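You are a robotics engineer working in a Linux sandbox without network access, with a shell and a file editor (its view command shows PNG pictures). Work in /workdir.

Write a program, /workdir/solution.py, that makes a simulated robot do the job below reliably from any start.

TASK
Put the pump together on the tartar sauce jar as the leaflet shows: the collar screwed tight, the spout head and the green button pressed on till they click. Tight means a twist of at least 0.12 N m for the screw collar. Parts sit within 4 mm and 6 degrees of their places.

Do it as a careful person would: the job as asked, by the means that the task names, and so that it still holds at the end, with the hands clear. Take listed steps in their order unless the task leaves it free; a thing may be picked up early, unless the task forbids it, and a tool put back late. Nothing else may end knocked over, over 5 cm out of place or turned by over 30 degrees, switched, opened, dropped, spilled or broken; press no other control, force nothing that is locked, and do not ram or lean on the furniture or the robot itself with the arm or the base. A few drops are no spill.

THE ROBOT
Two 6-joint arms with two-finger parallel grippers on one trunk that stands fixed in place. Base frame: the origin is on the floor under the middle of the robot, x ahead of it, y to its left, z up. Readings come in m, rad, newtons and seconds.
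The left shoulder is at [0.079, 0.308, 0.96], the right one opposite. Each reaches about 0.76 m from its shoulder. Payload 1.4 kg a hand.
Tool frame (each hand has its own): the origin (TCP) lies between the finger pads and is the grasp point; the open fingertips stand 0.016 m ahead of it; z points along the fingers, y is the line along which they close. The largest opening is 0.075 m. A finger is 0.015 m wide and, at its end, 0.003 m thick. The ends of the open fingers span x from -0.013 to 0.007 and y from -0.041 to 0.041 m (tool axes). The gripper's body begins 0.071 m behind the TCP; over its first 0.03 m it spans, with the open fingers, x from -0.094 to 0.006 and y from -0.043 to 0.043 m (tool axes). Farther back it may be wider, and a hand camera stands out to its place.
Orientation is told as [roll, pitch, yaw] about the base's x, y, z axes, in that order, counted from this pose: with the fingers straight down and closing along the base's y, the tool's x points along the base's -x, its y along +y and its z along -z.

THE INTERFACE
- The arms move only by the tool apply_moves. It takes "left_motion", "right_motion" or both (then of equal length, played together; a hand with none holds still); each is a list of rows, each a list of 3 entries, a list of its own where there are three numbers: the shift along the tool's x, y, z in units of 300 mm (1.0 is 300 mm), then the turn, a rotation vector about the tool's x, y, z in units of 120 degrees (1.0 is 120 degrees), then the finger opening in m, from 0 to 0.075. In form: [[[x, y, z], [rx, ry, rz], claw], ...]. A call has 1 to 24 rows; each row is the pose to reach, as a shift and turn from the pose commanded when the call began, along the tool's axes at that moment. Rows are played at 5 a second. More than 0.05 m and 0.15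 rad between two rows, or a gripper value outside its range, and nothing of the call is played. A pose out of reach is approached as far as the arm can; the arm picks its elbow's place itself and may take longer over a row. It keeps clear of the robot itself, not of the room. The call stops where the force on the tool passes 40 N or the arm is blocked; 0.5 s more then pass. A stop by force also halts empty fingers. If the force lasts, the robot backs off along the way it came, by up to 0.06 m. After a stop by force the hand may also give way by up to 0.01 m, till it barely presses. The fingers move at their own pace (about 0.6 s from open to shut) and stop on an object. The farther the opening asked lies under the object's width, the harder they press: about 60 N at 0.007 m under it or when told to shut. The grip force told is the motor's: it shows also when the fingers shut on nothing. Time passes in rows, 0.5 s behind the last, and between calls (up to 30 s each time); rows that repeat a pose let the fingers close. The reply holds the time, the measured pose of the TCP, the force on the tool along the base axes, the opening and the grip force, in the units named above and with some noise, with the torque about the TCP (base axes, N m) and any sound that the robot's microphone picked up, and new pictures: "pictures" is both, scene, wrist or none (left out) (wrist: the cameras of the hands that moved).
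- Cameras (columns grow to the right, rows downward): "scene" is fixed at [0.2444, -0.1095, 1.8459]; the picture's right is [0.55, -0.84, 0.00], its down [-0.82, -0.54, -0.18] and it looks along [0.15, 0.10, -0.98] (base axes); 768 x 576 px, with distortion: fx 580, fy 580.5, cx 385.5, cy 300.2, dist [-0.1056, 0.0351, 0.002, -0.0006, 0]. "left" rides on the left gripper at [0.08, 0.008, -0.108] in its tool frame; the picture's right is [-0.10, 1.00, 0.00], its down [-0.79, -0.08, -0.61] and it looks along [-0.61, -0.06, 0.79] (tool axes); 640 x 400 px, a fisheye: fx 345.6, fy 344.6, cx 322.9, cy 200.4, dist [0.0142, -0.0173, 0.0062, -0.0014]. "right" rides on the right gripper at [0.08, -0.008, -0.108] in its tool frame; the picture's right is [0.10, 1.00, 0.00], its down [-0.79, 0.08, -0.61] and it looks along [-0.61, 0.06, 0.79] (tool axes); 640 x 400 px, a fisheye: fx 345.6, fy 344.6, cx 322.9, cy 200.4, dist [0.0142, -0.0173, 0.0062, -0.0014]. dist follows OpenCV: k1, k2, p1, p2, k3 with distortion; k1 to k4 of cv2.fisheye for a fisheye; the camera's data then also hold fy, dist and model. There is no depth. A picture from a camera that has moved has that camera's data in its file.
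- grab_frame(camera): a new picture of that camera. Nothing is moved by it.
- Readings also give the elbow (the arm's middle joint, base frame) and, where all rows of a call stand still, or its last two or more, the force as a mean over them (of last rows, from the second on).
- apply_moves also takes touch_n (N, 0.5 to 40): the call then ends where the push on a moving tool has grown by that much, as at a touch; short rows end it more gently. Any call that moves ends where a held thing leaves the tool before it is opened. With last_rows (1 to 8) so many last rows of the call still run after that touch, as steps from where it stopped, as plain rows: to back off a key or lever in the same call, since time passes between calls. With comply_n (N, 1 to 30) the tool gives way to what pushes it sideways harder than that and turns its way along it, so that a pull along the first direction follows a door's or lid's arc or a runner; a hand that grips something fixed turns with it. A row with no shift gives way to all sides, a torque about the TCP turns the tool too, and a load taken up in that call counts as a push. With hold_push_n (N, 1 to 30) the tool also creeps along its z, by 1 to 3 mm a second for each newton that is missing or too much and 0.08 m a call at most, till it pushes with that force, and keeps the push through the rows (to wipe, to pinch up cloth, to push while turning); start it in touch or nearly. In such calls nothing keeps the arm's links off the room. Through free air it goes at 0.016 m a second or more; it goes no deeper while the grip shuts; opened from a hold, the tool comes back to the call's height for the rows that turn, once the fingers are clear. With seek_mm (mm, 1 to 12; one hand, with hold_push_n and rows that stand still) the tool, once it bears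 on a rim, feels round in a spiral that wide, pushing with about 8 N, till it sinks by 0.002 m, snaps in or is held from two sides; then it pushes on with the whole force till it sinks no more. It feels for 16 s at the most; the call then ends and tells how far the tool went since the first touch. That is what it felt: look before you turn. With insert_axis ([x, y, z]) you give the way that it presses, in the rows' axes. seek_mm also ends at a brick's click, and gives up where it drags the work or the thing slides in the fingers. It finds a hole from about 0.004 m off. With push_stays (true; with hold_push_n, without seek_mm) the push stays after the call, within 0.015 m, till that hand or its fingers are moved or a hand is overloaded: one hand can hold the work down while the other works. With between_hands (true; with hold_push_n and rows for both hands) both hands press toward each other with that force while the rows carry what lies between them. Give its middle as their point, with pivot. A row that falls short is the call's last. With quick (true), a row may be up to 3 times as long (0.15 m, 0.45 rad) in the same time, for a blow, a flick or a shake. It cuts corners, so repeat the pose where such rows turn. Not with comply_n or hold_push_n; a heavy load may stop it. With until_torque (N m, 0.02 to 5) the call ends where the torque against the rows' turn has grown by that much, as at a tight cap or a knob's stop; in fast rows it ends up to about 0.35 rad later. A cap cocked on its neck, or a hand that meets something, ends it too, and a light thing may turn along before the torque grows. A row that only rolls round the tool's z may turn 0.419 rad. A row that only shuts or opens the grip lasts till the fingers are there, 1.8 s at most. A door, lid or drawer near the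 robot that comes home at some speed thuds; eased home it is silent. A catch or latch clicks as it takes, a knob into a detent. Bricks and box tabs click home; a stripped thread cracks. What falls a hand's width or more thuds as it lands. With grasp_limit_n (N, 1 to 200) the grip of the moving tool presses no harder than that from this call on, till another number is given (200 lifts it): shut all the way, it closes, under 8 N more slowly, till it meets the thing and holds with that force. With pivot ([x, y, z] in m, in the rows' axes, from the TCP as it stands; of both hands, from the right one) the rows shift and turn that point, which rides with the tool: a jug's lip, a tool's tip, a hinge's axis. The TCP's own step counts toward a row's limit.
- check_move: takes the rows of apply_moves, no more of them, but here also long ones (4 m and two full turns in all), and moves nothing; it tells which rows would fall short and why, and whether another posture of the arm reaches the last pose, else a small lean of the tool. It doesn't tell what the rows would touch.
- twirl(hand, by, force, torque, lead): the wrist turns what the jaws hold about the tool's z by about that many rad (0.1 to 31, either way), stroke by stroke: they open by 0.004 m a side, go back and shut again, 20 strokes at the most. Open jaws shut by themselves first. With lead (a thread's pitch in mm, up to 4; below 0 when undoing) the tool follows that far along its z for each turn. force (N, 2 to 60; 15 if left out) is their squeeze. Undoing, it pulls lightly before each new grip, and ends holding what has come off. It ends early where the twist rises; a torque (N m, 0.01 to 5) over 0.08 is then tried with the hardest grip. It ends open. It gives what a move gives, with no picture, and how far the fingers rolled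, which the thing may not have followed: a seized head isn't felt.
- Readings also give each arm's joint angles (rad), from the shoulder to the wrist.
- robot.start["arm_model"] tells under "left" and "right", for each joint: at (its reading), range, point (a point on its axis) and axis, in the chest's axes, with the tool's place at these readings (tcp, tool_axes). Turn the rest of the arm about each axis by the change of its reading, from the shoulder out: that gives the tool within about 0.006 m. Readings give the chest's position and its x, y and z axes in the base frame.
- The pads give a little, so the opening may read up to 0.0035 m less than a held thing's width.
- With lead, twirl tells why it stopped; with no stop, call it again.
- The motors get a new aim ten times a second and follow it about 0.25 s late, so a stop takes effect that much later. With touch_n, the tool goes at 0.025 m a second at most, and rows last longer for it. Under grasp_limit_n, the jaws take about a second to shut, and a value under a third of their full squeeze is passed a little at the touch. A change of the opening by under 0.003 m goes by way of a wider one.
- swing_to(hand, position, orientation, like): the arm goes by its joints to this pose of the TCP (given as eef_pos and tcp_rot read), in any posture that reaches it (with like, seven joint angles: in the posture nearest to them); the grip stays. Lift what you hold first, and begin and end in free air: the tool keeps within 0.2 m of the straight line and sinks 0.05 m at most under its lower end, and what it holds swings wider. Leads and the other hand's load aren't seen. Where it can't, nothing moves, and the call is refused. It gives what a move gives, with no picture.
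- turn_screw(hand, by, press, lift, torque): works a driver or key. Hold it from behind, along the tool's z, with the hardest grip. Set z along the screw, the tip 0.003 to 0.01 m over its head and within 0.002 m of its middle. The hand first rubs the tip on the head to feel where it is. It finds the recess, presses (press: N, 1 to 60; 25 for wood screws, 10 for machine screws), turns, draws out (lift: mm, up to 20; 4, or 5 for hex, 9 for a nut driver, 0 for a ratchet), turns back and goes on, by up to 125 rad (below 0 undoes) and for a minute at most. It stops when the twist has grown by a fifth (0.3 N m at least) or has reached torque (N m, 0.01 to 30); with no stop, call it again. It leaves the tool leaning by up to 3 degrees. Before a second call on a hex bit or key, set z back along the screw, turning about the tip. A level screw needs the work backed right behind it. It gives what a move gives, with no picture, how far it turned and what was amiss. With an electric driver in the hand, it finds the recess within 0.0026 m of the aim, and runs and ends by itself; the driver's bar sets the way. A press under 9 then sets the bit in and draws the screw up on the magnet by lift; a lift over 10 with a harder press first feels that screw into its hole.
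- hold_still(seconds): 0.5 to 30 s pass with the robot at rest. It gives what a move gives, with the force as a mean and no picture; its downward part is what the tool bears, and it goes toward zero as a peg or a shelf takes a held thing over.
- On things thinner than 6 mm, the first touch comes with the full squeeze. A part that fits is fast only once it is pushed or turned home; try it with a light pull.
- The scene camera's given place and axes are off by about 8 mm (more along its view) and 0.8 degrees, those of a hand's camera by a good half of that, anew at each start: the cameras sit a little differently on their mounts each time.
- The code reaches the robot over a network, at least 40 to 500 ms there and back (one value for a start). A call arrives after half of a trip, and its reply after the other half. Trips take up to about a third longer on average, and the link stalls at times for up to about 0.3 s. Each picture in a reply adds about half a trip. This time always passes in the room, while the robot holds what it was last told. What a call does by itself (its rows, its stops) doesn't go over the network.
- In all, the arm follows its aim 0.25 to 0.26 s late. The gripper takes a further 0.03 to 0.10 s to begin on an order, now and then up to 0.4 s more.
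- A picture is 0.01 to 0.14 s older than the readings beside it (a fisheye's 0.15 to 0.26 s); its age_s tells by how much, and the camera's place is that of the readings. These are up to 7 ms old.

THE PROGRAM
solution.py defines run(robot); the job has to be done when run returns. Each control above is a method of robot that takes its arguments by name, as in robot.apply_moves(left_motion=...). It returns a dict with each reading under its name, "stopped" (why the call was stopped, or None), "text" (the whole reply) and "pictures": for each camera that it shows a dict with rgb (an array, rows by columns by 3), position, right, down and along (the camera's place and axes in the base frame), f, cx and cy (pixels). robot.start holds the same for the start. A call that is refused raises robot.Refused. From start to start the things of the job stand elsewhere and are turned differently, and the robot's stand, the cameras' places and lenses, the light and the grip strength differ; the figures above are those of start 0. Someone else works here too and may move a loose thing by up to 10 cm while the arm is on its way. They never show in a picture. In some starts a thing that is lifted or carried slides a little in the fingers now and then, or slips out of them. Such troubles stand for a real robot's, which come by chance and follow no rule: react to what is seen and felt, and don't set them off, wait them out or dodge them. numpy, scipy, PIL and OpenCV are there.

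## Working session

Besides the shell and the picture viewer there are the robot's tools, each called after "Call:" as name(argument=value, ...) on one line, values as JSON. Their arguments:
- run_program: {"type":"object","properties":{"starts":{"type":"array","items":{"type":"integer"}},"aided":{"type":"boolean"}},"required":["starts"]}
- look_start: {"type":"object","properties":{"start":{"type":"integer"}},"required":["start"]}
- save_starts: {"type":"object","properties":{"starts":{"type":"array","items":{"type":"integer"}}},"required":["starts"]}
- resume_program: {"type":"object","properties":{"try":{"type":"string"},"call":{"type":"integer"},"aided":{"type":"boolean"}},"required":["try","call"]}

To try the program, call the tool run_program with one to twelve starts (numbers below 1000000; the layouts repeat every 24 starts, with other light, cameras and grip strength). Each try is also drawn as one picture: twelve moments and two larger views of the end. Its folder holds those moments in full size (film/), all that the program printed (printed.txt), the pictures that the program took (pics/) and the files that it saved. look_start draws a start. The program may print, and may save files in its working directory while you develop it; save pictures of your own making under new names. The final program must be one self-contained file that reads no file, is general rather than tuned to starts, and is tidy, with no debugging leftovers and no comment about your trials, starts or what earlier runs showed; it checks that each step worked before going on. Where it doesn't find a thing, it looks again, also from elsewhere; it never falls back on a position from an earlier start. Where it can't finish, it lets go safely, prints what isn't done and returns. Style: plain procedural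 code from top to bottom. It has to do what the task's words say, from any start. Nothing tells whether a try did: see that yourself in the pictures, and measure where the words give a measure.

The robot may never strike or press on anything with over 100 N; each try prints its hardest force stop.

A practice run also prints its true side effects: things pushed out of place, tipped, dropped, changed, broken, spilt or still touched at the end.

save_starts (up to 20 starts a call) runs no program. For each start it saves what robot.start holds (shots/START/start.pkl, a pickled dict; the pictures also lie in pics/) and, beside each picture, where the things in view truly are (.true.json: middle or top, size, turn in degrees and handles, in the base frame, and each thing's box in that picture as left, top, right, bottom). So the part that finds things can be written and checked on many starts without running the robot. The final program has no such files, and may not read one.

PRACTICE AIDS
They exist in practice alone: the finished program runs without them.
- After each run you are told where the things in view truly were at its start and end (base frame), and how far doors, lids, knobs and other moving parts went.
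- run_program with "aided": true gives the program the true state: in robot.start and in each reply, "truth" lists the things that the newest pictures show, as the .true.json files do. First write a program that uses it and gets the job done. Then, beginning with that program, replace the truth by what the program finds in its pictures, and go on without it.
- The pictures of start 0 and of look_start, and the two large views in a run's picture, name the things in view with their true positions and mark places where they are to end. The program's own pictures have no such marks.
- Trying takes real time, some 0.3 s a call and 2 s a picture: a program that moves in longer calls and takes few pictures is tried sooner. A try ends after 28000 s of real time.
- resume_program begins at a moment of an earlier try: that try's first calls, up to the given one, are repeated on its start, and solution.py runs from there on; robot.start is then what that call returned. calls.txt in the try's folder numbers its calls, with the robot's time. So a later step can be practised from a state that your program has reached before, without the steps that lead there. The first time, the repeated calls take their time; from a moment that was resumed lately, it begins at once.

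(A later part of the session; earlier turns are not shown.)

Call:
run_program(starts=[48,49,50,51,52,53,54,55,56,57,58,59], aided=true)

```text
start 48: the program ran to its end; ended at 401 s after 192 calls; force stops 0; side effects: none; picture: runs/022_start48/film.png
truly, at the start (base frame, m): steel sauce jar middle [0.367, -0.1, 0.802], turned -96.0 degrees; square jar lid middle [0.528, 0.181, 0.765], turned 60.0 degrees; pump barrel middle [0.364, 0.005, 0.801], turned 110.0 degrees; valve ball middle [0.55, -0.198, 0.747], turned 39.0 degrees; pump spring middle [0.678, 0.112, 0.775], turned 150.0 degrees; pump plunger middle [0.575, -0.26, 0.8], turned -90.0 degrees; portion ring middle [0.469, -0.198, 0.745], turned -139.0 degrees; portion ring middle [0.613, -0.139, 0.745], turned 155.0 degrees; screw collar middle [0.385, -0.223, 0.763], turned -166.0 degrees; spout head middle [0.403, -0.48, 0.758], turned 146.0 degrees; push button middle [0.663, -0.272, 0.748], turned 142.0 degrees; grey spout board middle [0.495, -0.325, 0.75], turned -90.0 degrees; grey pump board middle [0.489, 0.155, 0.755], turned -91.0 degrees
truly, at the end (base frame, m): steel sauce jar middle [0.367, -0.1, 0.802], turned -96.0 degrees; square jar lid middle [0.366, -0.1, 0.875], turned -5.0 degrees; pump barrel middle [0.367, -0.101, 0.842], turned -112.0 degrees; valve ball middle [0.55, -0.198, 0.747], turned 39.0 degrees; pump spring middle [0.678, 0.112, 0.775], turned 150.0 degrees; pump plunger middle [0.575, -0.26, 0.8], turned -90.0 degrees; portion ring middle [0.469, -0.198, 0.745], turned -139.0 degrees; portion ring middle [0.613, -0.139, 0.745], turned 155.0 degrees; screw collar middle [0.385, -0.223, 0.763], turned -166.0 degrees; spout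 head middle [0.403, -0.48, 0.758], turned 146.0 degrees; push button middle [0.663, -0.272, 0.748], turned 142.0 degrees; grey spout board middle [0.495, -0.325, 0.75], turned -90.0 degrees
Setback: the lid doesn't go in.
Setback: there is no way to take the ball to its place.
Setback: there is no way to take the ball to its place.
Setback: there is no way to take the ball to its place.
Not done: setting the ball in, setting the spring in, setting the plunger in, setting the collar in, screwing the collar tight, setting the ring in, setting the ring in, setting the spout in, setting the button in.

start 49: the program ran to its end; ended at 694 s after 295 calls; force stops 0; side effects: pump lid is still touched; picture: runs/022_start49/film.png
truly, at the start (base frame, m): steel sauce jar middle [0.619, -0.034, 0.802], turned 178.0 degrees; square jar lid middle [0.554, 0.259, 0.765], turned 32.0 degrees; pump barrel middle [0.346, 0.106, 0.807], turned 129.0 degrees; valve ball middle [0.311, -0.202, 0.747], turned -91.0 degrees; pump spring middle [0.348, -0.116, 0.775], turned 145.0 degrees; pump plunger middle [0.575, -0.21, 0.8], turned -90.0 degrees; portion ring middle [0.329, -0.015, 0.745], turned 140.0 degrees; portion ring middle [0.332, -0.258, 0.745], turned -150.0 degrees; screw collar middle [0.429, -0.332, 0.763], turned 10.0 degrees; spout head middle [0.439, -0.451, 0.758], turned 13.0 degrees; push button middle [0.51, -0.14, 0.748], turned 172.0 degrees; grey spout board middle [0.495, -0.275, 0.75], turned -90.0 degrees; grey pump board middle [0.525, 0.225, 0.755], turned -95.0 degrees
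truly, at the end (base frame, m): steel sauce jar middle [0.431, -0.037, 0.802], turned -176.0 degrees; square jar lid middle [0.431, -0.036, 0.879], turned -87.0 degrees; pump plunger middle [0.431, -0.039, 0.921], turned -78.0 degrees; portion ring middle [0.329, -0.015, 0.745], turned 140.0 degrees; portion ring middle [0.332, -0.258, 0.745], turned -150.0 degrees; screw collar middle [0.431, -0.037, 0.902], turned -20.0 degrees; spout head middle [0.439, -0.451, 0.758], turned 13.0 degrees; push button middle [0.51, -0.14, 0.748], turned 172.0 degrees; grey spout board middle [0.495, -0.275, 0.75], turned -90.0 degrees; grey pump board middle [0.525, 0.225, 0.755], turned -95.0 degrees
Setback: the jar isn't where it was.
Setback: the left arm had to keep clear of the robot.
Setback: the left arm had to keep clear of the robot.
Setback: the left arm had to keep clear of the robot.
Not done: setting the ring in, setting the ring in, setting the spout in, setting the button in.
Setback: the left arm had to keep clear of the robot.

start 50: the program ran to its end; ended at 956 s after 424 calls; force stops 0; side effects: none; picture: runs/022_start50/film.png
truly, at the start (base frame, m): steel sauce jar middle [0.53, 0.034, 0.802], turned 98.0 degrees; square jar lid middle [0.566, 0.251, 0.765], turned 80.0 degrees; pump barrel middle [0.488, 0.477, 0.807], turned 25.0 degrees; valve ball middle [0.565, 0.137, 0.747], turned 111.0 degrees; pump spring middle [0.319, 0.271, 0.783], turned -132.0 degrees; pump plunger middle [0.525, -0.11, 0.8], turned -90.0 degrees; portion ring middle [0.422, -0.335, 0.745], turned 125.0 degrees; portion ring middle [0.321, -0.117, 0.753], turned -18.0 degrees; screw collar middle [0.437, -0.121, 0.763], turned 30.0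 degrees; spout head middle [0.341, 0.011, 0.758], turned -124.0 degrees; push button middle [0.277, -0.253, 0.748], turned -23.0 degrees; grey spout board middle [0.445, -0.175, 0.75], turned -90.0 degrees; grey pump board middle [0.452, 0.278, 0.755], turned -90.0 degrees
truly, at the end (base frame, m): steel sauce jar middle [0.457, 0.069, 0.802], turned 98.0 degrees; square jar lid middle [0.382, 0.535, 0.795], turned 16.0 degrees; pump barrel middle [0.353, 0.526, 0.78], turned 106.0 degrees; pump plunger middle [0.439, 0.552, 0.819], turned -41.0 degrees; portion ring middle [0.432, 0.549, 0.815], turned -158.0 degrees; portion ring middle [0.422, 0.546, 0.811], turned 100.0 degrees; screw collar middle [0.402, 0.54, 0.804], turned 69.0 degrees; spout head middle [0.504, 0.573, 0.805], turned -161.0 degrees; push button middle [0.277, -0.253, 0.748], turned -23.0 degrees; grey pump board middle [0.452, 0.278, 0.755], turned -90.0 degrees
Setback: the spout doesn't sit right.
Setback: the jar isn't where it was.
Setback: the left hand met something.
Not done: setting the spout in, setting the button in.
Setback: the left hand met something.

start 51: the program ran to its end; ended at 1267 s after 520 calls; force stops 1, the hardest at 40 N; side effects: pump button on the floor; picture: runs/022_start51/film.png
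truly, at the start (base frame, m): steel sauce jar middle [0.626, 0.049, 0.802], turned 85.0 degrees; square jar lid middle [0.643, 0.205, 0.765], turned 72.0 degrees; pump barrel middle [0.425, 0.385, 0.815], turned -13.0 degrees; valve ball middle [0.43, 0.244, 0.755], turned 95.0 degrees; pump spring middle [0.553, 0.332, 0.783], turned 176.0 degrees; pump plunger middle [0.625, -0.11, 0.801], turned -90.0 degrees; portion ring middle [0.412, 0.111, 0.745], turned -172.0 degrees; portion ring middle [0.707, -0.154, 0.745], turned -5.0 degrees; screw collar middle [0.584, -0.308, 0.76], turned -134.0 degrees; spout head middle [0.54, -0.191, 0.766], turned -90.0 degrees; push button middle [0.433, 0.029, 0.748], turned -136.0 degrees; grey pump board middle [0.545, 0.285, 0.755], turned -90.0 degrees; grey spout board middle [0.545, -0.175, 0.75], turned -90.0 degrees
truly, at the end (base frame, m): steel sauce jar middle [0.443, 0.046, 0.802], turned 82.0 degrees; square jar lid middle [0.443, 0.046, 0.875], turned -10.0 degrees; pump plunger middle [0.443, 0.046, 0.917], turned -67.0 degrees; portion ring middle [0.443, 0.046, 0.92], turned -168.0 degrees; portion ring middle [0.443, 0.046, 0.931], turned 12.0 degrees; screw collar middle [0.443, 0.046, 0.899], turned -24.0 degrees; spout head middle [0.438, 0.008, 0.972], turned 82.0 degrees; push button middle [0.253, -0.53, 0.019], turned -78.0 degrees
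Setback: the ring isn't where it was.
Setback: the button isn't where it was.
Setback: the button isn't where it was.
TIMEOUT too many calls

start 52: the program ran to its end; ended at 738 s after 278 calls; force stops 0; side effects: none; picture: runs/022_start52/film.png
truly, at the start (base frame, m): steel sauce jar middle [0.427, 0.124, 0.802], turned 19.0 degrees; square jar lid middle [0.625, 0.344, 0.765], turned -12.0 degrees; pump barrel middle [0.481, 0.361, 0.815], turned 126.0 degrees; valve ball middle [0.355, 0.31, 0.747], turned 106.0 degrees; pump spring middle [0.499, 0.433, 0.783], turned -157.0 degrees; pump plunger middle [0.575, -0.06, 0.801], turned -90.0 degrees; portion ring middle [0.559, -0.166, 0.753], turned 164.0 degrees; portion ring middle [0.47, -0.201, 0.753], turned -84.0 degrees; screw collar middle [0.593, -0.245, 0.761], turned 105.0 degrees; spout head middle [0.326, -0.162, 0.758], turned 72.0 degrees; push button middle [0.475, -0.043, 0.756], turned -19.0 degrees; grey pump board middle [0.513, 0.351, 0.755], turned -91.0 degrees; grey spout board middle [0.495, -0.125, 0.75], turned -90.0 degrees
truly, at the end (base frame, m): steel sauce jar middle [0.427, 0.124, 0.802], turned 19.0 degrees; square jar lid middle [0.458, 0.252, 0.78], turned -75.0 degrees; pump barrel middle [0.466, 0.226, 0.798], turned -108.0 degrees; valve ball middle [0.517, 0.411, 0.755], turned 108.0 degrees; pump plunger middle [0.428, 0.128, 0.874], turned -73.0 degrees; portion ring middle [0.559, -0.166, 0.753], turned 164.0 degrees; portion ring middle [0.47, -0.201, 0.753], turned -84.0 degrees; screw collar middle [0.593, -0.245, 0.761], turned 105.0 degrees; spout head middle [0.326, -0.162, 0.758], turned 72.0 degrees; push button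 middle [0.475, -0.043, 0.756], turned -19.0 degrees; grey pump board middle [0.513, 0.352, 0.755], turned -91.0 degrees
Setback: the plunger isn't at its place.
Setback: the plunger can't be found.
Setback: the plunger can't be found.
Not done: setting the plunger in, setting the collar in, screwing the collar tight, setting the ring in, setting the ring in, setting the spout in, setting the button in.

start 53: the program ran to its end; ended at 231 s after 74 calls; force stops 0; side effects: pump barrel on the floor; picture: runs/022_start53/film.png
truly, at the start (base frame, m): steel sauce jar middle [0.442, 0.081, 0.802], turned -79.0 degrees; square jar lid middle [0.565, 0.32, 0.765], turned -87.0 degrees; pump barrel middle [0.347, 0.409, 0.807], turned -162.0 degrees; valve ball middle [0.51, 0.434, 0.755], turned 131.0 degrees; pump spring middle [0.619, 0.13, 0.775], turned -9.0 degrees; pump plunger middle [0.575, -0.06, 0.801], turned -90.0 degrees; portion ring middle [0.634, -0.024, 0.752], turned -34.0 degrees; portion ring middle [0.335, 0.052, 0.745], turned -71.0 degrees; screw collar middle [0.644, -0.088, 0.761], turned 75.0 degrees; spout head middle [0.49, -0.141, 0.766], turned -90.0 degrees; push button middle [0.441, -0.242, 0.754], turned -145.0 degrees; grey spout board middle [0.495, -0.125, 0.75], turned -90.0 degrees; grey pump board middle [0.545, 0.359, 0.755], turned -97.0 degrees
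truly, at the end (base frame, m): steel sauce jar middle [0.442, 0.081, 0.802], turned -79.0 degrees; square jar lid middle [0.441, 0.081, 0.875], turned -80.0 degrees; pump barrel middle [0.145, 0.511, 0.018], turned 109.0 degrees; valve ball middle [0.51, 0.434, 0.755], turned 131.0 degrees; pump spring middle [0.619, 0.13, 0.775], turned -9.0 degrees; pump plunger middle [0.575, -0.06, 0.801], turned -90.0 degrees; portion ring middle [0.634, -0.024, 0.752], turned -34.0 degrees; portion ring middle [0.335, 0.052, 0.745], turned -71.0 degrees; screw collar middle [0.644, -0.088, 0.761], turned 75.0 degrees; spout head middle [0.49, -0.141, 0.766], turned -90.0 degrees; push button middle [0.441, -0.242, 0.754], turned -145.0 degrees
Setback: the fingers missed the barrel.
Setback: the barrel isn't where it was.
Setback: the barrel isn't where it was.
Not done: setting the barrel in, setting the ball in, setting the spring in, setting the plunger in, setting the collar in, screwing the collar tight, setting the ring in, setting the ring in, setting the spout in, setting the button in.

start 54: the program ran to its end; ended at 691 s after 293 calls; force stops 1, the hardest at 40 N; side effects: none; picture: runs/022_start54/film.png
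truly, at the start (base frame, m): steel sauce jar middle [0.614, -0.079, 0.802], turned 155.0 degrees; square jar lid middle [0.49, 0.254, 0.765], turned 116.0 degrees; pump barrel middle [0.402, -0.033, 0.807], turned -71.0 degrees; valve ball middle [0.595, 0.073, 0.755], turned -97.0 degrees; pump spring middle [0.39, 0.071, 0.783], turned -84.0 degrees; pump plunger middle [0.575, -0.26, 0.801], turned -90.0 degrees; portion ring middle [0.478, -0.44, 0.751], turned -13.0 degrees; portion ring middle [0.432, -0.099, 0.745], turned -153.0 degrees; screw collar middle [0.367, -0.394, 0.763], turned 130.0 degrees; spout head middle [0.49, -0.341, 0.766], turned -90.0 degrees; push button middle [0.365, -0.132, 0.748], turned 114.0 degrees; grey spout board middle [0.495, -0.325, 0.75], turned -90.0 degrees; grey pump board middle [0.502, 0.141, 0.755], turned -91.0 degrees
truly, at the end (base frame, m): steel sauce jar middle [0.414, -0.091, 0.802], turned 156.0 degrees; square jar lid middle [0.444, -0.109, 0.882], turned -37.0 degrees; pump barrel middle [0.444, -0.109, 0.849], turned -160.0 degrees; pump spring middle [0.304, -0.003, 0.775], turned -69.0 degrees; pump plunger middle [0.575, -0.26, 0.801], turned -90.0 degrees; portion ring middle [0.478, -0.44, 0.751], turned -13.0 degrees; portion ring middle [0.41, -0.242, 0.753], turned 175.0 degrees; screw collar middle [0.367, -0.394, 0.763], turned 130.0 degrees; spout head middle [0.49, -0.341, 0.766], turned -90.0 degrees; push button middle [0.344, -0.196, 0.748], turned 113.0 degrees; grey spout board middle [0.495, -0.325, 0.75], turned -90.0 degrees
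Setback: the jar isn't where it was.
Setback: the right arm was stopped: stopped in row 19 (right hand): the force on the tool passed its limit at 40 N (the readings are from after the stop); the commanded pose is now the measured one.
Setback: the spring doesn't slide down.
Setback: the spring doesn't slide down.
Not done: setting the spring in, setting the plunger in, setting the collar in, screwing the collar tight, setting the ring in, setting the ring in, setting the spout in, setting the button in.

start 55: the program ran to its end; ended at 1032 s after 430 calls; force stops 0; side effects: none; picture: runs/022_start55/film.png
truly, at the start (base frame, m): steel sauce jar middle [0.599, 0.086, 0.802], turned 82.0 degrees; square jar lid middle [0.527, 0.408, 0.765], turned 119.0 degrees; pump barrel middle [0.314, 0.174, 0.807], turned 106.0 degrees; valve ball middle [0.42, 0.202, 0.747], turned -21.0 degrees; pump spring middle [0.29, 0.028, 0.775], turned 148.0 degrees; pump plunger middle [0.525, -0.06, 0.801], turned -90.0 degrees; portion ring middle [0.442, -0.232, 0.753], turned 54.0 degrees; portion ring middle [0.278, -0.02, 0.745], turned 81.0 degrees; screw collar middle [0.524, -0.217, 0.763], turned -73.0 degrees; spout head middle [0.404, -0.002, 0.762], turned 45.0 degrees; push button middle [0.35, -0.164, 0.756], turned 83.0 degrees; grey spout board middle [0.445, -0.125, 0.75], turned -90.0 degrees; grey pump board middle [0.445, 0.335, 0.755], turned -90.0 degrees
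truly, at the end (base frame, m): steel sauce jar middle [0.414, 0.094, 0.802], turned 83.0 degrees; square jar lid middle [0.415, 0.093, 0.875], turned 83.0 degrees; pump plunger middle [0.415, 0.093, 0.917], turned -61.0 degrees; portion ring middle [0.415, 0.093, 0.92], turned 48.0 degrees; portion ring middle [0.414, 0.093, 0.931], turned 127.0 degrees; screw collar middle [0.415, 0.093, 0.899], turned -42.0 degrees; spout head middle [0.41, 0.055, 0.973], turned 82.0 degrees; push button middle [0.415, 0.093, 0.993], turned 156.0 degrees; grey pump board middle [0.445, 0.335, 0.755], turned -90.0 degrees
Setback: the button isn't where it was.
The pump is together.

start 56: the program ran to its end; ended at 1131 s after 515 calls; force stops 0; side effects: none; picture: runs/022_start56/film.png
truly, at the start (base frame, m): steel sauce jar middle [0.611, -0.034, 0.802], turned -138.0 degrees; square jar lid middle [0.389, 0.0, 0.757], turned 120.0 degrees; pump barrel middle [0.384, 0.3, 0.815], turned -146.0 degrees; valve ball middle [0.439, 0.174, 0.755], turned 45.0 degrees; pump spring middle [0.414, -0.123, 0.775], turned -65.0 degrees; pump plunger middle [0.575, -0.21, 0.801], turned -90.0 degrees; portion ring middle [0.461, -0.21, 0.753], turned 130.0 degrees; portion ring middle [0.647, -0.34, 0.745], turned 149.0 degrees; screw collar middle [0.646, -0.218, 0.76], turned -76.0 degrees; spout head middle [0.511, -0.465, 0.758], turned 65.0 degrees; push button middle [0.355, -0.378, 0.755], turned -172.0 degrees; grey spout board middle [0.495, -0.275, 0.75], turned -90.0 degrees; grey pump board middle [0.48, 0.193, 0.755], turned -89.0 degrees
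truly, at the end (base frame, m): steel sauce jar middle [0.413, -0.034, 0.802], turned -133.0 degrees; square jar lid middle [0.414, -0.033, 0.875], turned -134.0 degrees; pump plunger middle [0.414, -0.033, 0.917], turned -75.0 degrees; portion ring middle [0.414, -0.033, 0.92], turned 68.0 degrees; portion ring middle [0.414, -0.033, 0.931], turned 157.0 degrees; screw collar middle [0.414, -0.033, 0.899], turned -16.0 degrees; spout head middle [0.44, -0.005, 0.973], turned -133.0 degrees; push button middle [0.414, -0.033, 0.993], turned -114.0 degrees
The pump is together.

start 57: the program ran to its end; ended at 150 s after 43 calls; force stops 0; side effects: none; picture: runs/022_start57/film.png
truly, at the start (base frame, m): steel sauce jar middle [0.692, 0.027, 0.802], turned 11.0 degrees; square jar lid middle [0.635, 0.274, 0.765], turned 123.0 degrees; pump barrel middle [0.49, 0.407, 0.807], turned 100.0 degrees; valve ball middle [0.396, 0.13, 0.747], turned -5.0 degrees; pump spring middle [0.427, 0.224, 0.783], turned 123.0 degrees; pump plunger middle [0.622, -0.156, 0.801], turned -86.0 degrees; portion ring middle [0.422, 0.065, 0.745], turned 61.0 degrees; portion ring middle [0.365, -0.211, 0.745], turned -164.0 degrees; screw collar middle [0.421, -0.032, 0.755], turned -72.0 degrees; spout head middle [0.553, -0.352, 0.762], turned -25.0 degrees; push button middle [0.554, -0.127, 0.756], turned 154.0 degrees; grey pump board middle [0.545, 0.235, 0.755], turned -90.0 degrees; grey spout board middle [0.547, -0.226, 0.75], turned -86.0 degrees
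truly, at the end (base frame, m): steel sauce jar middle [0.692, 0.027, 0.802], turned 11.0 degrees; square jar lid middle [0.635, 0.274, 0.765], turned 123.0 degrees; pump barrel middle [0.49, 0.407, 0.807], turned 100.0 degrees; valve ball middle [0.396, 0.13, 0.747], turned -5.0 degrees; pump spring middle [0.427, 0.224, 0.783], turned 123.0 degrees; pump plunger middle [0.622, -0.156, 0.801], turned -86.0 degrees; portion ring middle [0.422, 0.065, 0.745], turned 61.0 degrees; portion ring middle [0.365, -0.211, 0.745], turned -164.0 degrees; screw collar middle [0.459, -0.177, 0.763], turned -95.0 degrees; spout head middle [0.553, -0.352, 0.762], turned -25.0 degrees; push button middle [0.554, -0.127, 0.756], turned 154.0 degrees
Setback: the collar isn't where it was.
Setback: the jar is out of reach.
Setback: the jar is out of reach.
Not done: drawing the jar near, setting the lid in, setting the barrel in, setting the ball in, setting the spring in, setting the plunger in, setting the collar in, screwing the collar tight, setting the ring in, setting the ring in, setting the spout in, setting the button in.

start 58: the program ran to its end; ended at 1194 s after 471 calls; force stops 0; side effects: none; picture: runs/022_start58/film.png
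truly, at the start (base frame, m): steel sauce jar middle [0.447, 0.092, 0.802], turned -84.0 degrees; square jar lid middle [0.609, 0.212, 0.763], turned -63.0 degrees; pump barrel middle [0.321, 0.463, 0.807], turned -127.0 degrees; valve ball middle [0.34, 0.092, 0.747], turned -120.0 degrees; pump spring middle [0.373, -0.02, 0.775], turned -96.0 degrees; pump plunger middle [0.522, -0.113, 0.801], turned -88.0 degrees; portion ring middle [0.279, 0.059, 0.745], turned -162.0 degrees; portion ring middle [0.299, -0.029, 0.745], turned -112.0 degrees; screw collar middle [0.407, -0.309, 0.76], turned -74.0 degrees; spout head middle [0.325, -0.189, 0.762], turned -142.0 degrees; push button middle [0.451, -0.026, 0.748], turned 90.0 degrees; grey pump board middle [0.445, 0.285, 0.755], turned -90.0 degrees; grey spout board middle [0.444, -0.181, 0.75], turned -88.0 degrees
truly, at the end (base frame, m): steel sauce jar middle [0.447, 0.092, 0.802], turned -84.0 degrees; square jar lid middle [0.448, 0.101, 0.88], turned -84.0 degrees; pump plunger middle [0.448, 0.097, 0.921], turned -58.0 degrees; portion ring middle [0.449, 0.097, 0.924], turned -33.0 degrees; portion ring middle [0.449, 0.096, 0.935], turned -54.0 degrees; screw collar middle [0.448, 0.099, 0.903], turned 74.0 degrees; spout head middle [0.448, 0.132, 0.978], turned -89.0 degrees; push button middle [0.449, 0.093, 0.997], turned 87.0 degrees; grey pump board middle [0.445, 0.285, 0.755], turned -90.0 degrees
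Setback: the spout doesn't sit right.
The pump is together.

start 59: the program ran to its end; ended at 1083 s after 433 calls; force stops 0; side effects: none; picture: runs/022_start59/film.png
truly, at the start (base frame, m): steel sauce jar middle [0.578, 0.056, 0.802], turned 128.0 degrees; square jar lid middle [0.511, 0.338, 0.765], turned -110.0 degrees; pump barrel middle [0.331, 0.067, 0.807], turned 76.0 degrees; valve ball middle [0.397, 0.016, 0.747], turned 122.0 degrees; pump spring middle [0.405, 0.378, 0.783], turned 112.0 degrees; pump plunger middle [0.578, -0.106, 0.801], turned -90.0 degrees; portion ring middle [0.333, -0.106, 0.745], turned -112.0 degrees; portion ring middle [0.611, -0.216, 0.753], turned -172.0 degrees; screw collar middle [0.615, -0.296, 0.761], turned 154.0 degrees; spout head middle [0.434, -0.328, 0.758], turned -1.0 degrees; push button middle [0.445, -0.11, 0.756], turned 84.0 degrees; grey pump board middle [0.477, 0.277, 0.755], turned -92.0 degrees; grey spout board middle [0.498, -0.17, 0.75], turned -90.0 degrees
truly, at the end (base frame, m): steel sauce jar middle [0.446, 0.05, 0.802], turned 134.0 degrees; square jar lid middle [0.446, 0.051, 0.875], turned -47.0 degrees; pump plunger middle [0.446, 0.052, 0.918], turned -60.0 degrees; portion ring middle [0.446, 0.052, 0.931], turned -17.0 degrees; portion ring middle [0.446, 0.052, 0.92], turned -79.0 degrees; screw collar middle [0.446, 0.051, 0.899], turned -120.0 degrees; spout head middle [0.422, -0.257, 0.758], turned -37.0 degrees; push button middle [0.445, -0.11, 0.756], turned 84.0 degrees; grey pump board middle [0.477, 0.277, 0.755], turned -92.0 degrees
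Setback: the left arm had to keep clear of the robot.
Setback: the jar isn't where it was.
Setback: the spout slipped out of the fingers.
Setback: the other hand's camera has no view of the work.
Setback: the spout slipped out of the fingers.
Not done: setting the spout in, setting the button in.
```

```bash
cd /workdir && cat > dev/n.sh <<'E'
#!/bin/bash
# n.sh RUN from-pattern lines width
f=$(ls -d /workdir/runs/$1*)/notes.txt
grep -v nudge $f | grep -v '^  look' | grep -v '^travel' | grep -v '^grip ' | grep -v '^find' | sed 's/  */ /g; s/\[ /[/g; s/ \]/]/g' | awk -v p="$2" -v n="${3:-40}" 'f||$0~p{f=1; if(c++<n)print}' | cut -c1-${4:-230}
E
chmod +x dev/n.sh; dev/n.sh 022_start48 'lid_taken' 75
```

```text
CHECKPOINT lid_taken call 32 t 105.2 cpu 67.7907
watch right 0.4 0.35 0.28 4.2751
measure lid 0.47/254 [-0.56 1.96 -3.04 17.33 -5.52 -8.68] jar 0.48/135 [0.42 -0.26 -0.02 -0.06 0.03 1.39] left 0.00/0 [-0.24 0. -0.75 14.44 -6.18 -8.63] right 0.00/0 [1.15 0.13 3.95 -0.27 0.11 2.]
 truth [('jar', [0.367, -0.1, 0.802], [0.74, 0.865], 0, -96.0), ('lid', [0.365, -0.094, 0.894], [0.874, 0.914], 2, -6.0), ('barrel', [0.323, 0.057, 0.807], [0.74, 0.874], 0, -17.0), ('plunger', [0.575, -0.26, 0.8], [0.748, 0.853],
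line up lid 0 [3.06 -6.93 -7.52 -46.01 -11.46 6.75] height 13.0589
 settled 4 [-0.26 0.67 2.16 1.82 3.31 -6.07]
measure lid 0.46/257 [-0.4 -0.45 -0.22 -17.04 4.7 0.03] jar 0.46/129 [0.05 -0.01 0. -0.01 0.01 -0.08] left 0.00/0 [-0.45 -0.06 -0.27 3.06 0.37 1.47] right 0.00/0 [0.12 -0.24 0.24 1.43 2.05 -1.14]
 truth [('jar', [0.367, -0.1, 0.802], [0.74, 0.865], 0, -96.0), ('lid', [0.368, -0.101, 0.884], [0.865, 0.903], 2, -6.0), ('barrel', [0.323, 0.057, 0.807], [0.74, 0.874], 0, -17.0), ('plunger', [0.575, -0.26, 0.8], [0.748, 0.853],
line up lid 1 [0.04 1.32 0.36 22.15 1.21 -6.25] height 3.1607
 settled 1 [0.25 -0.46 0.85 14.43 -1.7 -15.12]
measure lid 0.45/257 [-0.04 -0.17 0.49 -1.47 -3.14 -1.92] jar 0.43/128 [0.01 -0. -0. 0.01 0.02 0.01] left 0.00/0 [-0.09 -0.09 0.07 -2.82 -1.13 -0.38] right 0.00/0 [-0.17 0.19 0.06 0.11 -1.51 0.25]
 truth [('jar', [0.367, -0.1, 0.802], [0.74, 0.865], 0, -96.0), ('lid', [0.368, -0.099, 0.883], [0.864, 0.902], 1, -5.0), ('barrel', [0.323, 0.057, 0.807], [0.74, 0.874], 0, -17.0), ('plunger', [0.575, -0.26, 0.8], [0.748, 0.853],
line up lid 2 [0.39 -0.47 0.24 13.69 2.1 -12.84] height 3.2781
dipped lid [-1.02 0.43 0.75 -16.45 -1.18 15.26] F [-2. 1.7 3.7]
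measure lid 0.47/247 [1.68 1.3 0.39 0.97 -1.49 3.7] jar 0.50/118 [-0.6 -0.05 -0.01 0.05 -0.11 -1.02] left 0.00/0 [0.89 1.59 0.71 0.26 -3.49 3.97] right 0.00/0 [-0.46 0.07 -0.21 -1.89 0.28 1.13]
 truth [('jar', [0.367, -0.1, 0.802], [0.74, 0.865], 0, -96.0), ('lid', [0.369, -0.097, 0.885], [0.867, 0.904], 1, -5.0), ('barrel', [0.323, 0.057, 0.807], [0.74, 0.874], 0, -17.0), ('plunger', [0.575, -0.26, 0.8], [0.748, 0.853],
line up lid 0 [-0.72 -3.39 0.03 -18.57 -12.32 -8.45] height 4.4246
 settled 4 [-0.46 -0.38 -0.55 -7.82 -14.89 -7.86]
measure lid 0.47/256 [-0.05 0.03 0.25 -0.53 -0.23 2.22] jar 0.45/130 [0.02 0. -0. -0. 0.01 -0.06] left 0.00/0 [-0.03 0.03 0.21 -0.2 0.23 0.24] right 0.00/0 [-0.28 -0.47 0.08 0.21 -0.91 -0.14]
 truth [('jar', [0.367, -0.1, 0.802], [0.74, 0.865], 0, -96.0), ('lid', [0.369, -0.1, 0.886], [0.868, 0.904], 1, -5.0), ('barrel', [0.323, 0.057, 0.807], [0.74, 0.874], 0, -17.0), ('plunger', [0.575, -0.26, 0.8], [0.748, 0.853], 0
line up lid 1 [-0.43 -0.41 0.03 -8.55 -15.72 -10.14] height 5.2343
dipped lid [4.72 -2.64 1.07 -3.22 6.2 10.59] F [-4.7 5.3 2.1]
measure lid 0.46/253 [-0.78 -0.31 -0.72 5.23 -7.08 -4.47] jar 0.44/116 [0.33 0.01 0.01 -0.09 0.18 1.33] left 0.00/0 [-0.57 -0.98 -0.19 3.88 -3.61 -5.08] right 0.00/0 [0.75 -0.15 -0.27 0.97 -0.14 -2.12]
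 truth [('jar', [0.367, -0.1, 0.802], [0.74, 0.865], 0, -96.0), ('lid', [0.367, -0.097, 0.882], [0.864, 0.901], 1, -6.0), ('barrel', [0.323, 0.057, 0.807], [0.74, 0.874], 0, -17.0), ('plunger', [0.575, -0.26, 0.8], [0.748, 0.853],
line up lid 0 [1.31 -3.17 1.27 -16.54 -7.08 1.8] height 2.2492
 settled 7 [-0.03 1.06 1.3 -3.65 -1.56 -11.11]
measure lid 0.47/254 [-0.35 -0.69 -0.12 -2.34 2.6 2.73] jar 0.45/122 [0.02 0.02 0. -0.01 0. -0.21] left 0.00/0 [-0.53 -0.48 -0.32 -0.77 1.32 2.12] right 0.00/0 [0.14 -0.36 -0.23 -0.34 1.4 1.18]
 truth [('jar', [0.367, -0.1, 0.802], [0.74, 0.865], 0, -96.0), ('lid', [0.368, -0.102, 0.883], [0.865, 0.901], 0, -5.0), ('barrel', [0.323, 0.057, 0.807], [0.74, 0.874], 0, -17.0), ('plunger', [0.575, -0.26, 0.8], [0.748, 0.853],
line up lid 1 [0.29 1.78 1.44 0.63 -4.83 -14.37] height 2.0846
 settled 7 [-0.56 -0.75 -0.23 -11.38 12.24 -7.05]
measure lid 0.45/255 [0.58 0.57 0.25 -2.97 0.7 -0.14] jar 0.44/136 [-0.07 -0.02 -0. 0.02 -0.02 -0.] left 0.00/0 [0.48 0.92 0.07 -2.43 -1.09 0.52] right 0.00/0 [-0.34 0.6 0.25 -1.56 -1.57 1.82]
 truth [('jar', [0.367, -0.1, 0.802], [0.74, 0.865], 0, -96.0), ('lid', [0.369, -0.099, 0.885], [0.866, 0.903], 1, -6.0), ('barrel', [0.323, 0.057, 0.807], [0.74, 0.874], 0, -17.0), ('plunger', [0.575, -0.26, 0.8], [0.748, 0.853],
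line up lid 2 [-1.18 -1.38 0.03 -8.85 12.64 -5.6] height 4.072
 settled 4 [0.17 0.64 -1. 1.97 4.69 5.93]
measure lid 0.47/257 [-0.01 0.1 -0.36 -0.39 0.18 0.06] jar 0.44/135 [0.01 0. 0. -0. -0. -0.06] left 0.00/0 [0.02 0.07 -0.29 0.6 0.45 0.05] right 0.00/0 [0.06 -0.51 0.25 0.3 0.37 -0.02]
 truth [('jar', [0.367, -0.1, 0.802], [0.74, 0.865], 0, -96.0), ('lid', [0.369, -0.101, 0.886], [0.867, 0.904], 1, -6.0), ('barrel', [0.323, 0.057, 0.807], [0.74, 0.874], 0, -17.0), ('plunger', [0.575, -0.26, 0.8], [0.748, 0.853],
line up lid 3 [-0.64 1.3 0.03 3.14 8.19 4.38] height 5.1233
 settled 2 [-0.42 -0.51 -0.03 -3.67 6.18 -6.63]
measure lid 0.47/257 [-0.26 -0.07 -0.04 1.74 -1.5 -0.21] jar 0.44/135 [0.05 -0.01 -0. 0.01 0.01 0.01] left 0.00/0 [-0.31 -0.16 -0.08 -0.1 -0.56 -0.55] right 0.00/0 [0.29 0.29 0.29 -0.77 0.97 0.21]
 truth [('jar', [0.367, -0.1, 0.802], [0.74, 0.865], 0, -96.0), ('lid', [0.368, -0.099, 0.886], [0.868, 0.904], 1, -6.0), ('barrel', [0.323, 0.057, 0.807], [0.74, 0.874], 0, -17.0), ('plunger', [0.575, -0.26, 0.8], [0.748, 0.853],
line up lid 4 [0.14 -1.13 0.03 -7.73 4.24 -7.05] height 5.2102
dipped lid [-1.64 1.28 -0.71 7.86 -4.67 3.95] F [-3.2 3. 1.6]
measure lid 0.47/256 [-0.15 -0.12 0.83 5.43 0.76 -0.2] jar 0.44/136 [0. 0.04 -0.01 -0.01 -0.04 -0.05] left 0.00/0 [0.33 -0.19 0.59 -1.52 3.38 -0.65] right 0.00/0 [0.01 -0.23 -0.24 -0.3 -0.72 0.92]
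 truth [('jar', [0.367, -0.1, 0.802], [0.74, 0.865], 0, -96.0), ('lid', [0.366, -0.099, 0.886], [0.867, 0.905], 1, -6.0), ('barrel', [0.323, 0.057, 0.807], [0.74, 0.874], 0, -17.0), ('plunger', [0.575, -0.26, 0.8], [0.748, 0.853],
line up lid 0 [2.51 -1.14 -0.29 -24.16 -14.04 -2.87] height 5.8215
 settled 7 [-1.49 2.11 1.55 -11.42 -1.75 11.88]
measure lid 0.46/257 [-0.28 -0.01 -0.17 3.43 0.48 1.7] jar 0.45/134 [0.05 -0.01 0. -0. 0. -0.03] left 0.00/0 [-0.35 -0.15 -0.18 0.76 1.46 1.28] right 0.00/0 [0.08 0.05 0.14 0.75 1.47 -0.71]
 truth [('jar', [0.367, -0.1, 0.802], [0.74, 0.865], 0, -96.0), ('lid', [0.369, -0.103, 0.884], [0.866, 0.902], 0, -7.0), ('barrel', [0.323, 0.057, 0.807], [0.74, 0.874], 0, -17.0), ('plunger', [0.575, -0.26, 0.8], [0.748, 0.853],
line up lid 1 [-1.36 2.16 0.02 -12.68 -1.87 10.77] height 3.7125
 settled 4 [-0.71 0.66 -0.56 -21.98 -3.99 -9.79]
measure lid 0.46/256 [0.33 -0.32 0.32 -4.65 1.13 -0.41] jar 0.45/136 [-0.07 0.02 -0. 0. -0.02 0.08] left 0.00/0 [0.35 -0.05 0.1 -1.96 -0.5 -0.29] right 0.00/0 [-0.29 0.19 0.1 -1.12 -0.08 -0.23]
 truth [('jar', [0.367, -0.1, 0.802], [0.74, 0.865], 0, -96.0), ('lid', [0.369, -0.101, 0.885], [0.867, 0.904], 1, -5.0), ('barrel', [0.323, 0.057, 0.807], [0.74, 0.874], 0, -17.0), ('plunger', [0.575, -0.26, 0.8], [0.748, 0.853],
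line up lid 2 [-1.15 0.87 0.03 -18.77 -6.33 -9.33] height 4.5939
 settled 1 [-0.67 0.31 1.55 -19.19 -14.01 -3.93]
measure lid 0.46/256 [-0.59 0.17 -0.21 2.28 -0.43 -0.7] jar 0.45/134 [0.12 -0.04 -0. 0.01 0.03 0.01] left 0.00/0 [-0.38 0.03 -0.08 1.23 1.07 -0.89] right 0.00/0 [-0.13 -0.05 0.58 -0.16 0.73 0.27]
 truth [('jar', [0.367, -0.1, 0.802], [0.74, 0.865], 0, -96.0), ('lid', [0.368, -0.101, 0.883], [0.864, 0.902], 1, -6.0), ('barrel', [0.323, 0.057, 0.807], [0.74, 0.874], 0, -17.0), ('plunger', [0.575, -0.26, 0.8], [0.748, 0.853],
line up lid 3 [-0.1 0.12 0.72 -19.68 -12.13 -3.3] height 2.7978
dipped lid [-1.83 0.68 -3.82 25.88 19.43 -1.11] F [-3.5 3.5 0.4]
SETBACK the lid doesn't go in
sight lid left score 0.4386 131 moved [1.67 0.06 0.04 -0.02 -9.17 0.28] view [-0.12 -0.17 0. -0.19 0.12 -0.28] []
 truth [('lid', [0.518, 0.148, 0.801], [0.782, 0.82], 1, 84.0)]
 settled 0 [1.69 -2.68 -1.73 5.24 -4.64 -3.52]
set down lid [-1.54 3.94 0.51 0.45 0.41 6.23] [-1.5 0.7 1.6]
FETCH lid 1.3552 left shift inf
sight lid left score 0.5234 113 moved [-0.17 0.25 0.03 -1.19 1.26 -2.69] view [0.03 -0.04 -0.95 0.27 0.61 -0.03] []
 truth [('lid', [0.518, 0.15, 0.765], [0.748, 0.783], 0, 84.0)]
 settled 1 [0.69 0.8 -1.64 8.27 -0.76 7.95]
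reached lid [-0.69 -0.69 2.65 -8.27 0.76 -7.95] F [0. 0.4 1.8]
gripped lid 0.0412 [-1.9 -0.19 2.15 -6.44 5.27 -8.77] F [-0.3 -0.5 2.5]
CHECKPOINT lid_taken call 119 t 238.5 cpu 86.3737
watch right 0.4 0.35 0.28 2.966
measure lid 0.45/255 [0.85 2.54 -2.63 18.64 -13.17 4.74] jar 0.48/122 [-0.01 0.63 0.06 -0.5 0.25 1.06] left 0.00/0 [-0.3 -0.64 -0.39 1.27 -1.06 -1.08] right 0.00/0 [0.04 0.66 4.12 1.96 -0.64 4.92]
 truth [('jar', [0.367, -0.1, 0.802], [0.74, 0.865], 0, -96.0), ('lid', [0.364, -0.095, 0.893], [0.873, 0.912], 2, -6.0), ('barrel', [0.323, 0.057, 0.807], [0.74, 0.874], 0, -17.0), ('plunger', [0.575, -0.26, 0.8], [0.748, 0.853],
line up lid 0 [2.78 -6.55 -6.23 -48.26 -4.35 -3.86] height 11.7983
 settled 7 [0.09 -0.58 1.22 -37.87 1.3 -1.11]
```

```bash
cd /workdir && for s in 48 49 50 51 52 53 54 55 56 57 58 59; do echo "== $s"; grep -E '^(dipped lid|touched lid|SEAT lid|  WOBB.*lid|  lowered lid)' runs/022_start$s/notes.txt | sed 's/  */ /g; s/\[ /[/g; s/ \]/]/g' | cut -c1-150; grep -B1 '^SEAT lid' runs/022_start$s/notes.txt | grep -o "('lid'[^)]*)" ; done
```

```text
== 48
dipped lid [-1.02 0.43 0.75 -16.45 -1.18 15.26] F [-2. 1.7 3.7]
dipped lid [4.72 -2.64 1.07 -3.22 6.2 10.59] F [-4.7 5.3 2.1]
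dipped lid [-1.64 1.28 -0.71 7.86 -4.67 3.95] F [-3.2 3. 1.6]
dipped lid [-1.83 0.68 -3.82 25.88 19.43 -1.11] F [-3.5 3.5 0.4]
dipped lid [-0.59 -0.22 -4.15 23.28 9.25 -6.78] F [-2.9 4.1 0.2]
dipped lid [-0.87 0.82 -6.38 7.4 2.84 -4.06] F [-3.3 4.3 -0.7]
touched lid [-0.77 0.61 1.27 7.25 2.9 -6.72] F [-2.1 2.5 0.4]
SEAT lid 0.4594 [0.05 0.83 2.19 -2.86 11.83 -5.15] height 120.1931
('lid', [0.366, -0.1, 0.875], [0.858, 0.893], 0, -6.0)
== 49
dipped lid [-1.41 0.29 -5.02 19.15 17.29 -7.35] F [-1.4 1.7 0.4]
touched lid [-1.27 0.14 1.59 19.15 17.29 -7.41] F [-2.2 2.2 -1.2]
SEAT lid 0.4374 [0.2 1.04 0.86 -0.21 5.96 -14.78] height 118.8584
('lid', [0.43, -0.037, 0.875], [0.858, 0.893], 0, -86.0)
== 50
dipped lid [-1.71 0.72 -5.74 8.94 6.18 -8.82] F [-4.3 1.9 -1.8]
touched lid [-1.64 0.61 0.72 8.95 6.18 -8.94] F [-3. 1.2 0.2]
SEAT lid 0.4275 [0.12 1.11 -0.12 3.01 -0.82 -3.65] height 117.8764
('lid', [0.456, 0.07, 0.875], [0.858, 0.893], 0, -83.0)
== 51
dipped lid [-1.11 0.18 -5.23 27.93 18.08 -12.17] F [-0.9 1.2 0.1]
touched lid [-0.85 0.4 -0.09 27.92 18.06 -12.03] F [-2.5 1.2 1.5]
SEAT lid 0.434 [0.23 0.37 0.89 -1.93 -1.23 1.91] height 118.8935
('lid', [0.442, 0.046, 0.875], [0.858, 0.893], 0, -8.0)
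== 52
dipped lid [-0.62 -0.63 -5.81 20.73 31.1 0.23] F [-1.6 1. 0.2]
touched lid [-0.17 -0.2 -0. 18.71 30.21 0.31] F [-0.9 1.7 0.3]
SEAT lid 0.4039 [0.42 -0.43 -0.02 -8.02 1.13 -3.56] height 117.978
('lid', [0.427, 0.123, 0.875], [0.858, 0.893], 0, -71.0)
== 53
dipped lid [-0.53 -0.13 -5.65 -2.06 6.81 -14.98] F [-2.8 2.8 1.9]
touched lid [-0.43 0.56 1.69 -0.52 8.1 -14.42] F [-3. 1.3 1.8]
SEAT lid 0.5358 [-0.79 0.88 2.11 2.27 3.81 -10.08] height 120.1142
('lid', [0.441, 0.081, 0.875], [0.858, 0.893], 0, -80.0)
== 54
dipped lid [-2.78 -0.58 -3.99 38.78 7.25 5.8] F [0.4 1.3 -1.4]
touched lid [-2.02 -0.5 1.75 37.92 6.65 4.83] F [-1. 1.4 0.5]
SEAT lid 0.4516 [-0.87 -0.2 1.22 -0.03 2.35 1.7] height 119.2245
('lid', [0.413, -0.092, 0.875], [0.858, 0.893], 0, -24.0)
== 55
dipped lid [0. -1.25 -3.65 22.21 42.34 -10.66] F [-3. 2.4 0.7]
touched lid [0.03 -1.55 2.73 22.19 42.32 -10.89] F [-1.9 0.4 1.6]
SEAT lid 0.4709 [0.74 0.03 0.8 -3.34 5.18 -16.28] height 118.8041
('lid', [0.414, 0.093, 0.875], [0.858, 0.893], 0, 83.0)
== 56
dipped lid [-1.13 2.04 -3.88 -25.01 1.15 2.56] F [-0.7 -1.6 1.3]
touched lid [-0.46 1.52 2.2 -25.15 2.06 2.16] F [-2.3 -1.4 0.7]
SEAT lid 0.439 [-0.56 1.07 0.04 -6.47 11.08 -4.47] height 118.041
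('lid', [0.412, -0.033, 0.875], [0.858, 0.893], 0, -133.0)
== 57
== 58
dipped lid [1.53 0.55 -4.47 27.85 28.23 5.33] F [-2.8 1.6 0.2]
touched lid [1.85 0.54 1.96 27.86 28.18 7.37] F [-2.1 1.3 1.3]
SEAT lid 0.4181 [1.81 -0.04 0.95 -6.35 1.97 5.35] height 118.9521
('lid', [0.448, 0.092, 0.875], [0.858, 0.893], 0, -84.0)
== 59
dipped lid [-0.92 -0.18 -4.61 25.52 13.87 -5.83] F [-3.8 3.9 -0.1]
touched lid [-0.85 -0.34 1.55 25.52 13.87 -5.84] F [-5.4 4. 0.]
SEAT lid 0.3631 [-1.23 0.58 0.52 0.21 -0.47 0.76] height 118.519
('lid', [0.444, 0.05, 0.875], [0.858, 0.893], 0, -46.0)
```

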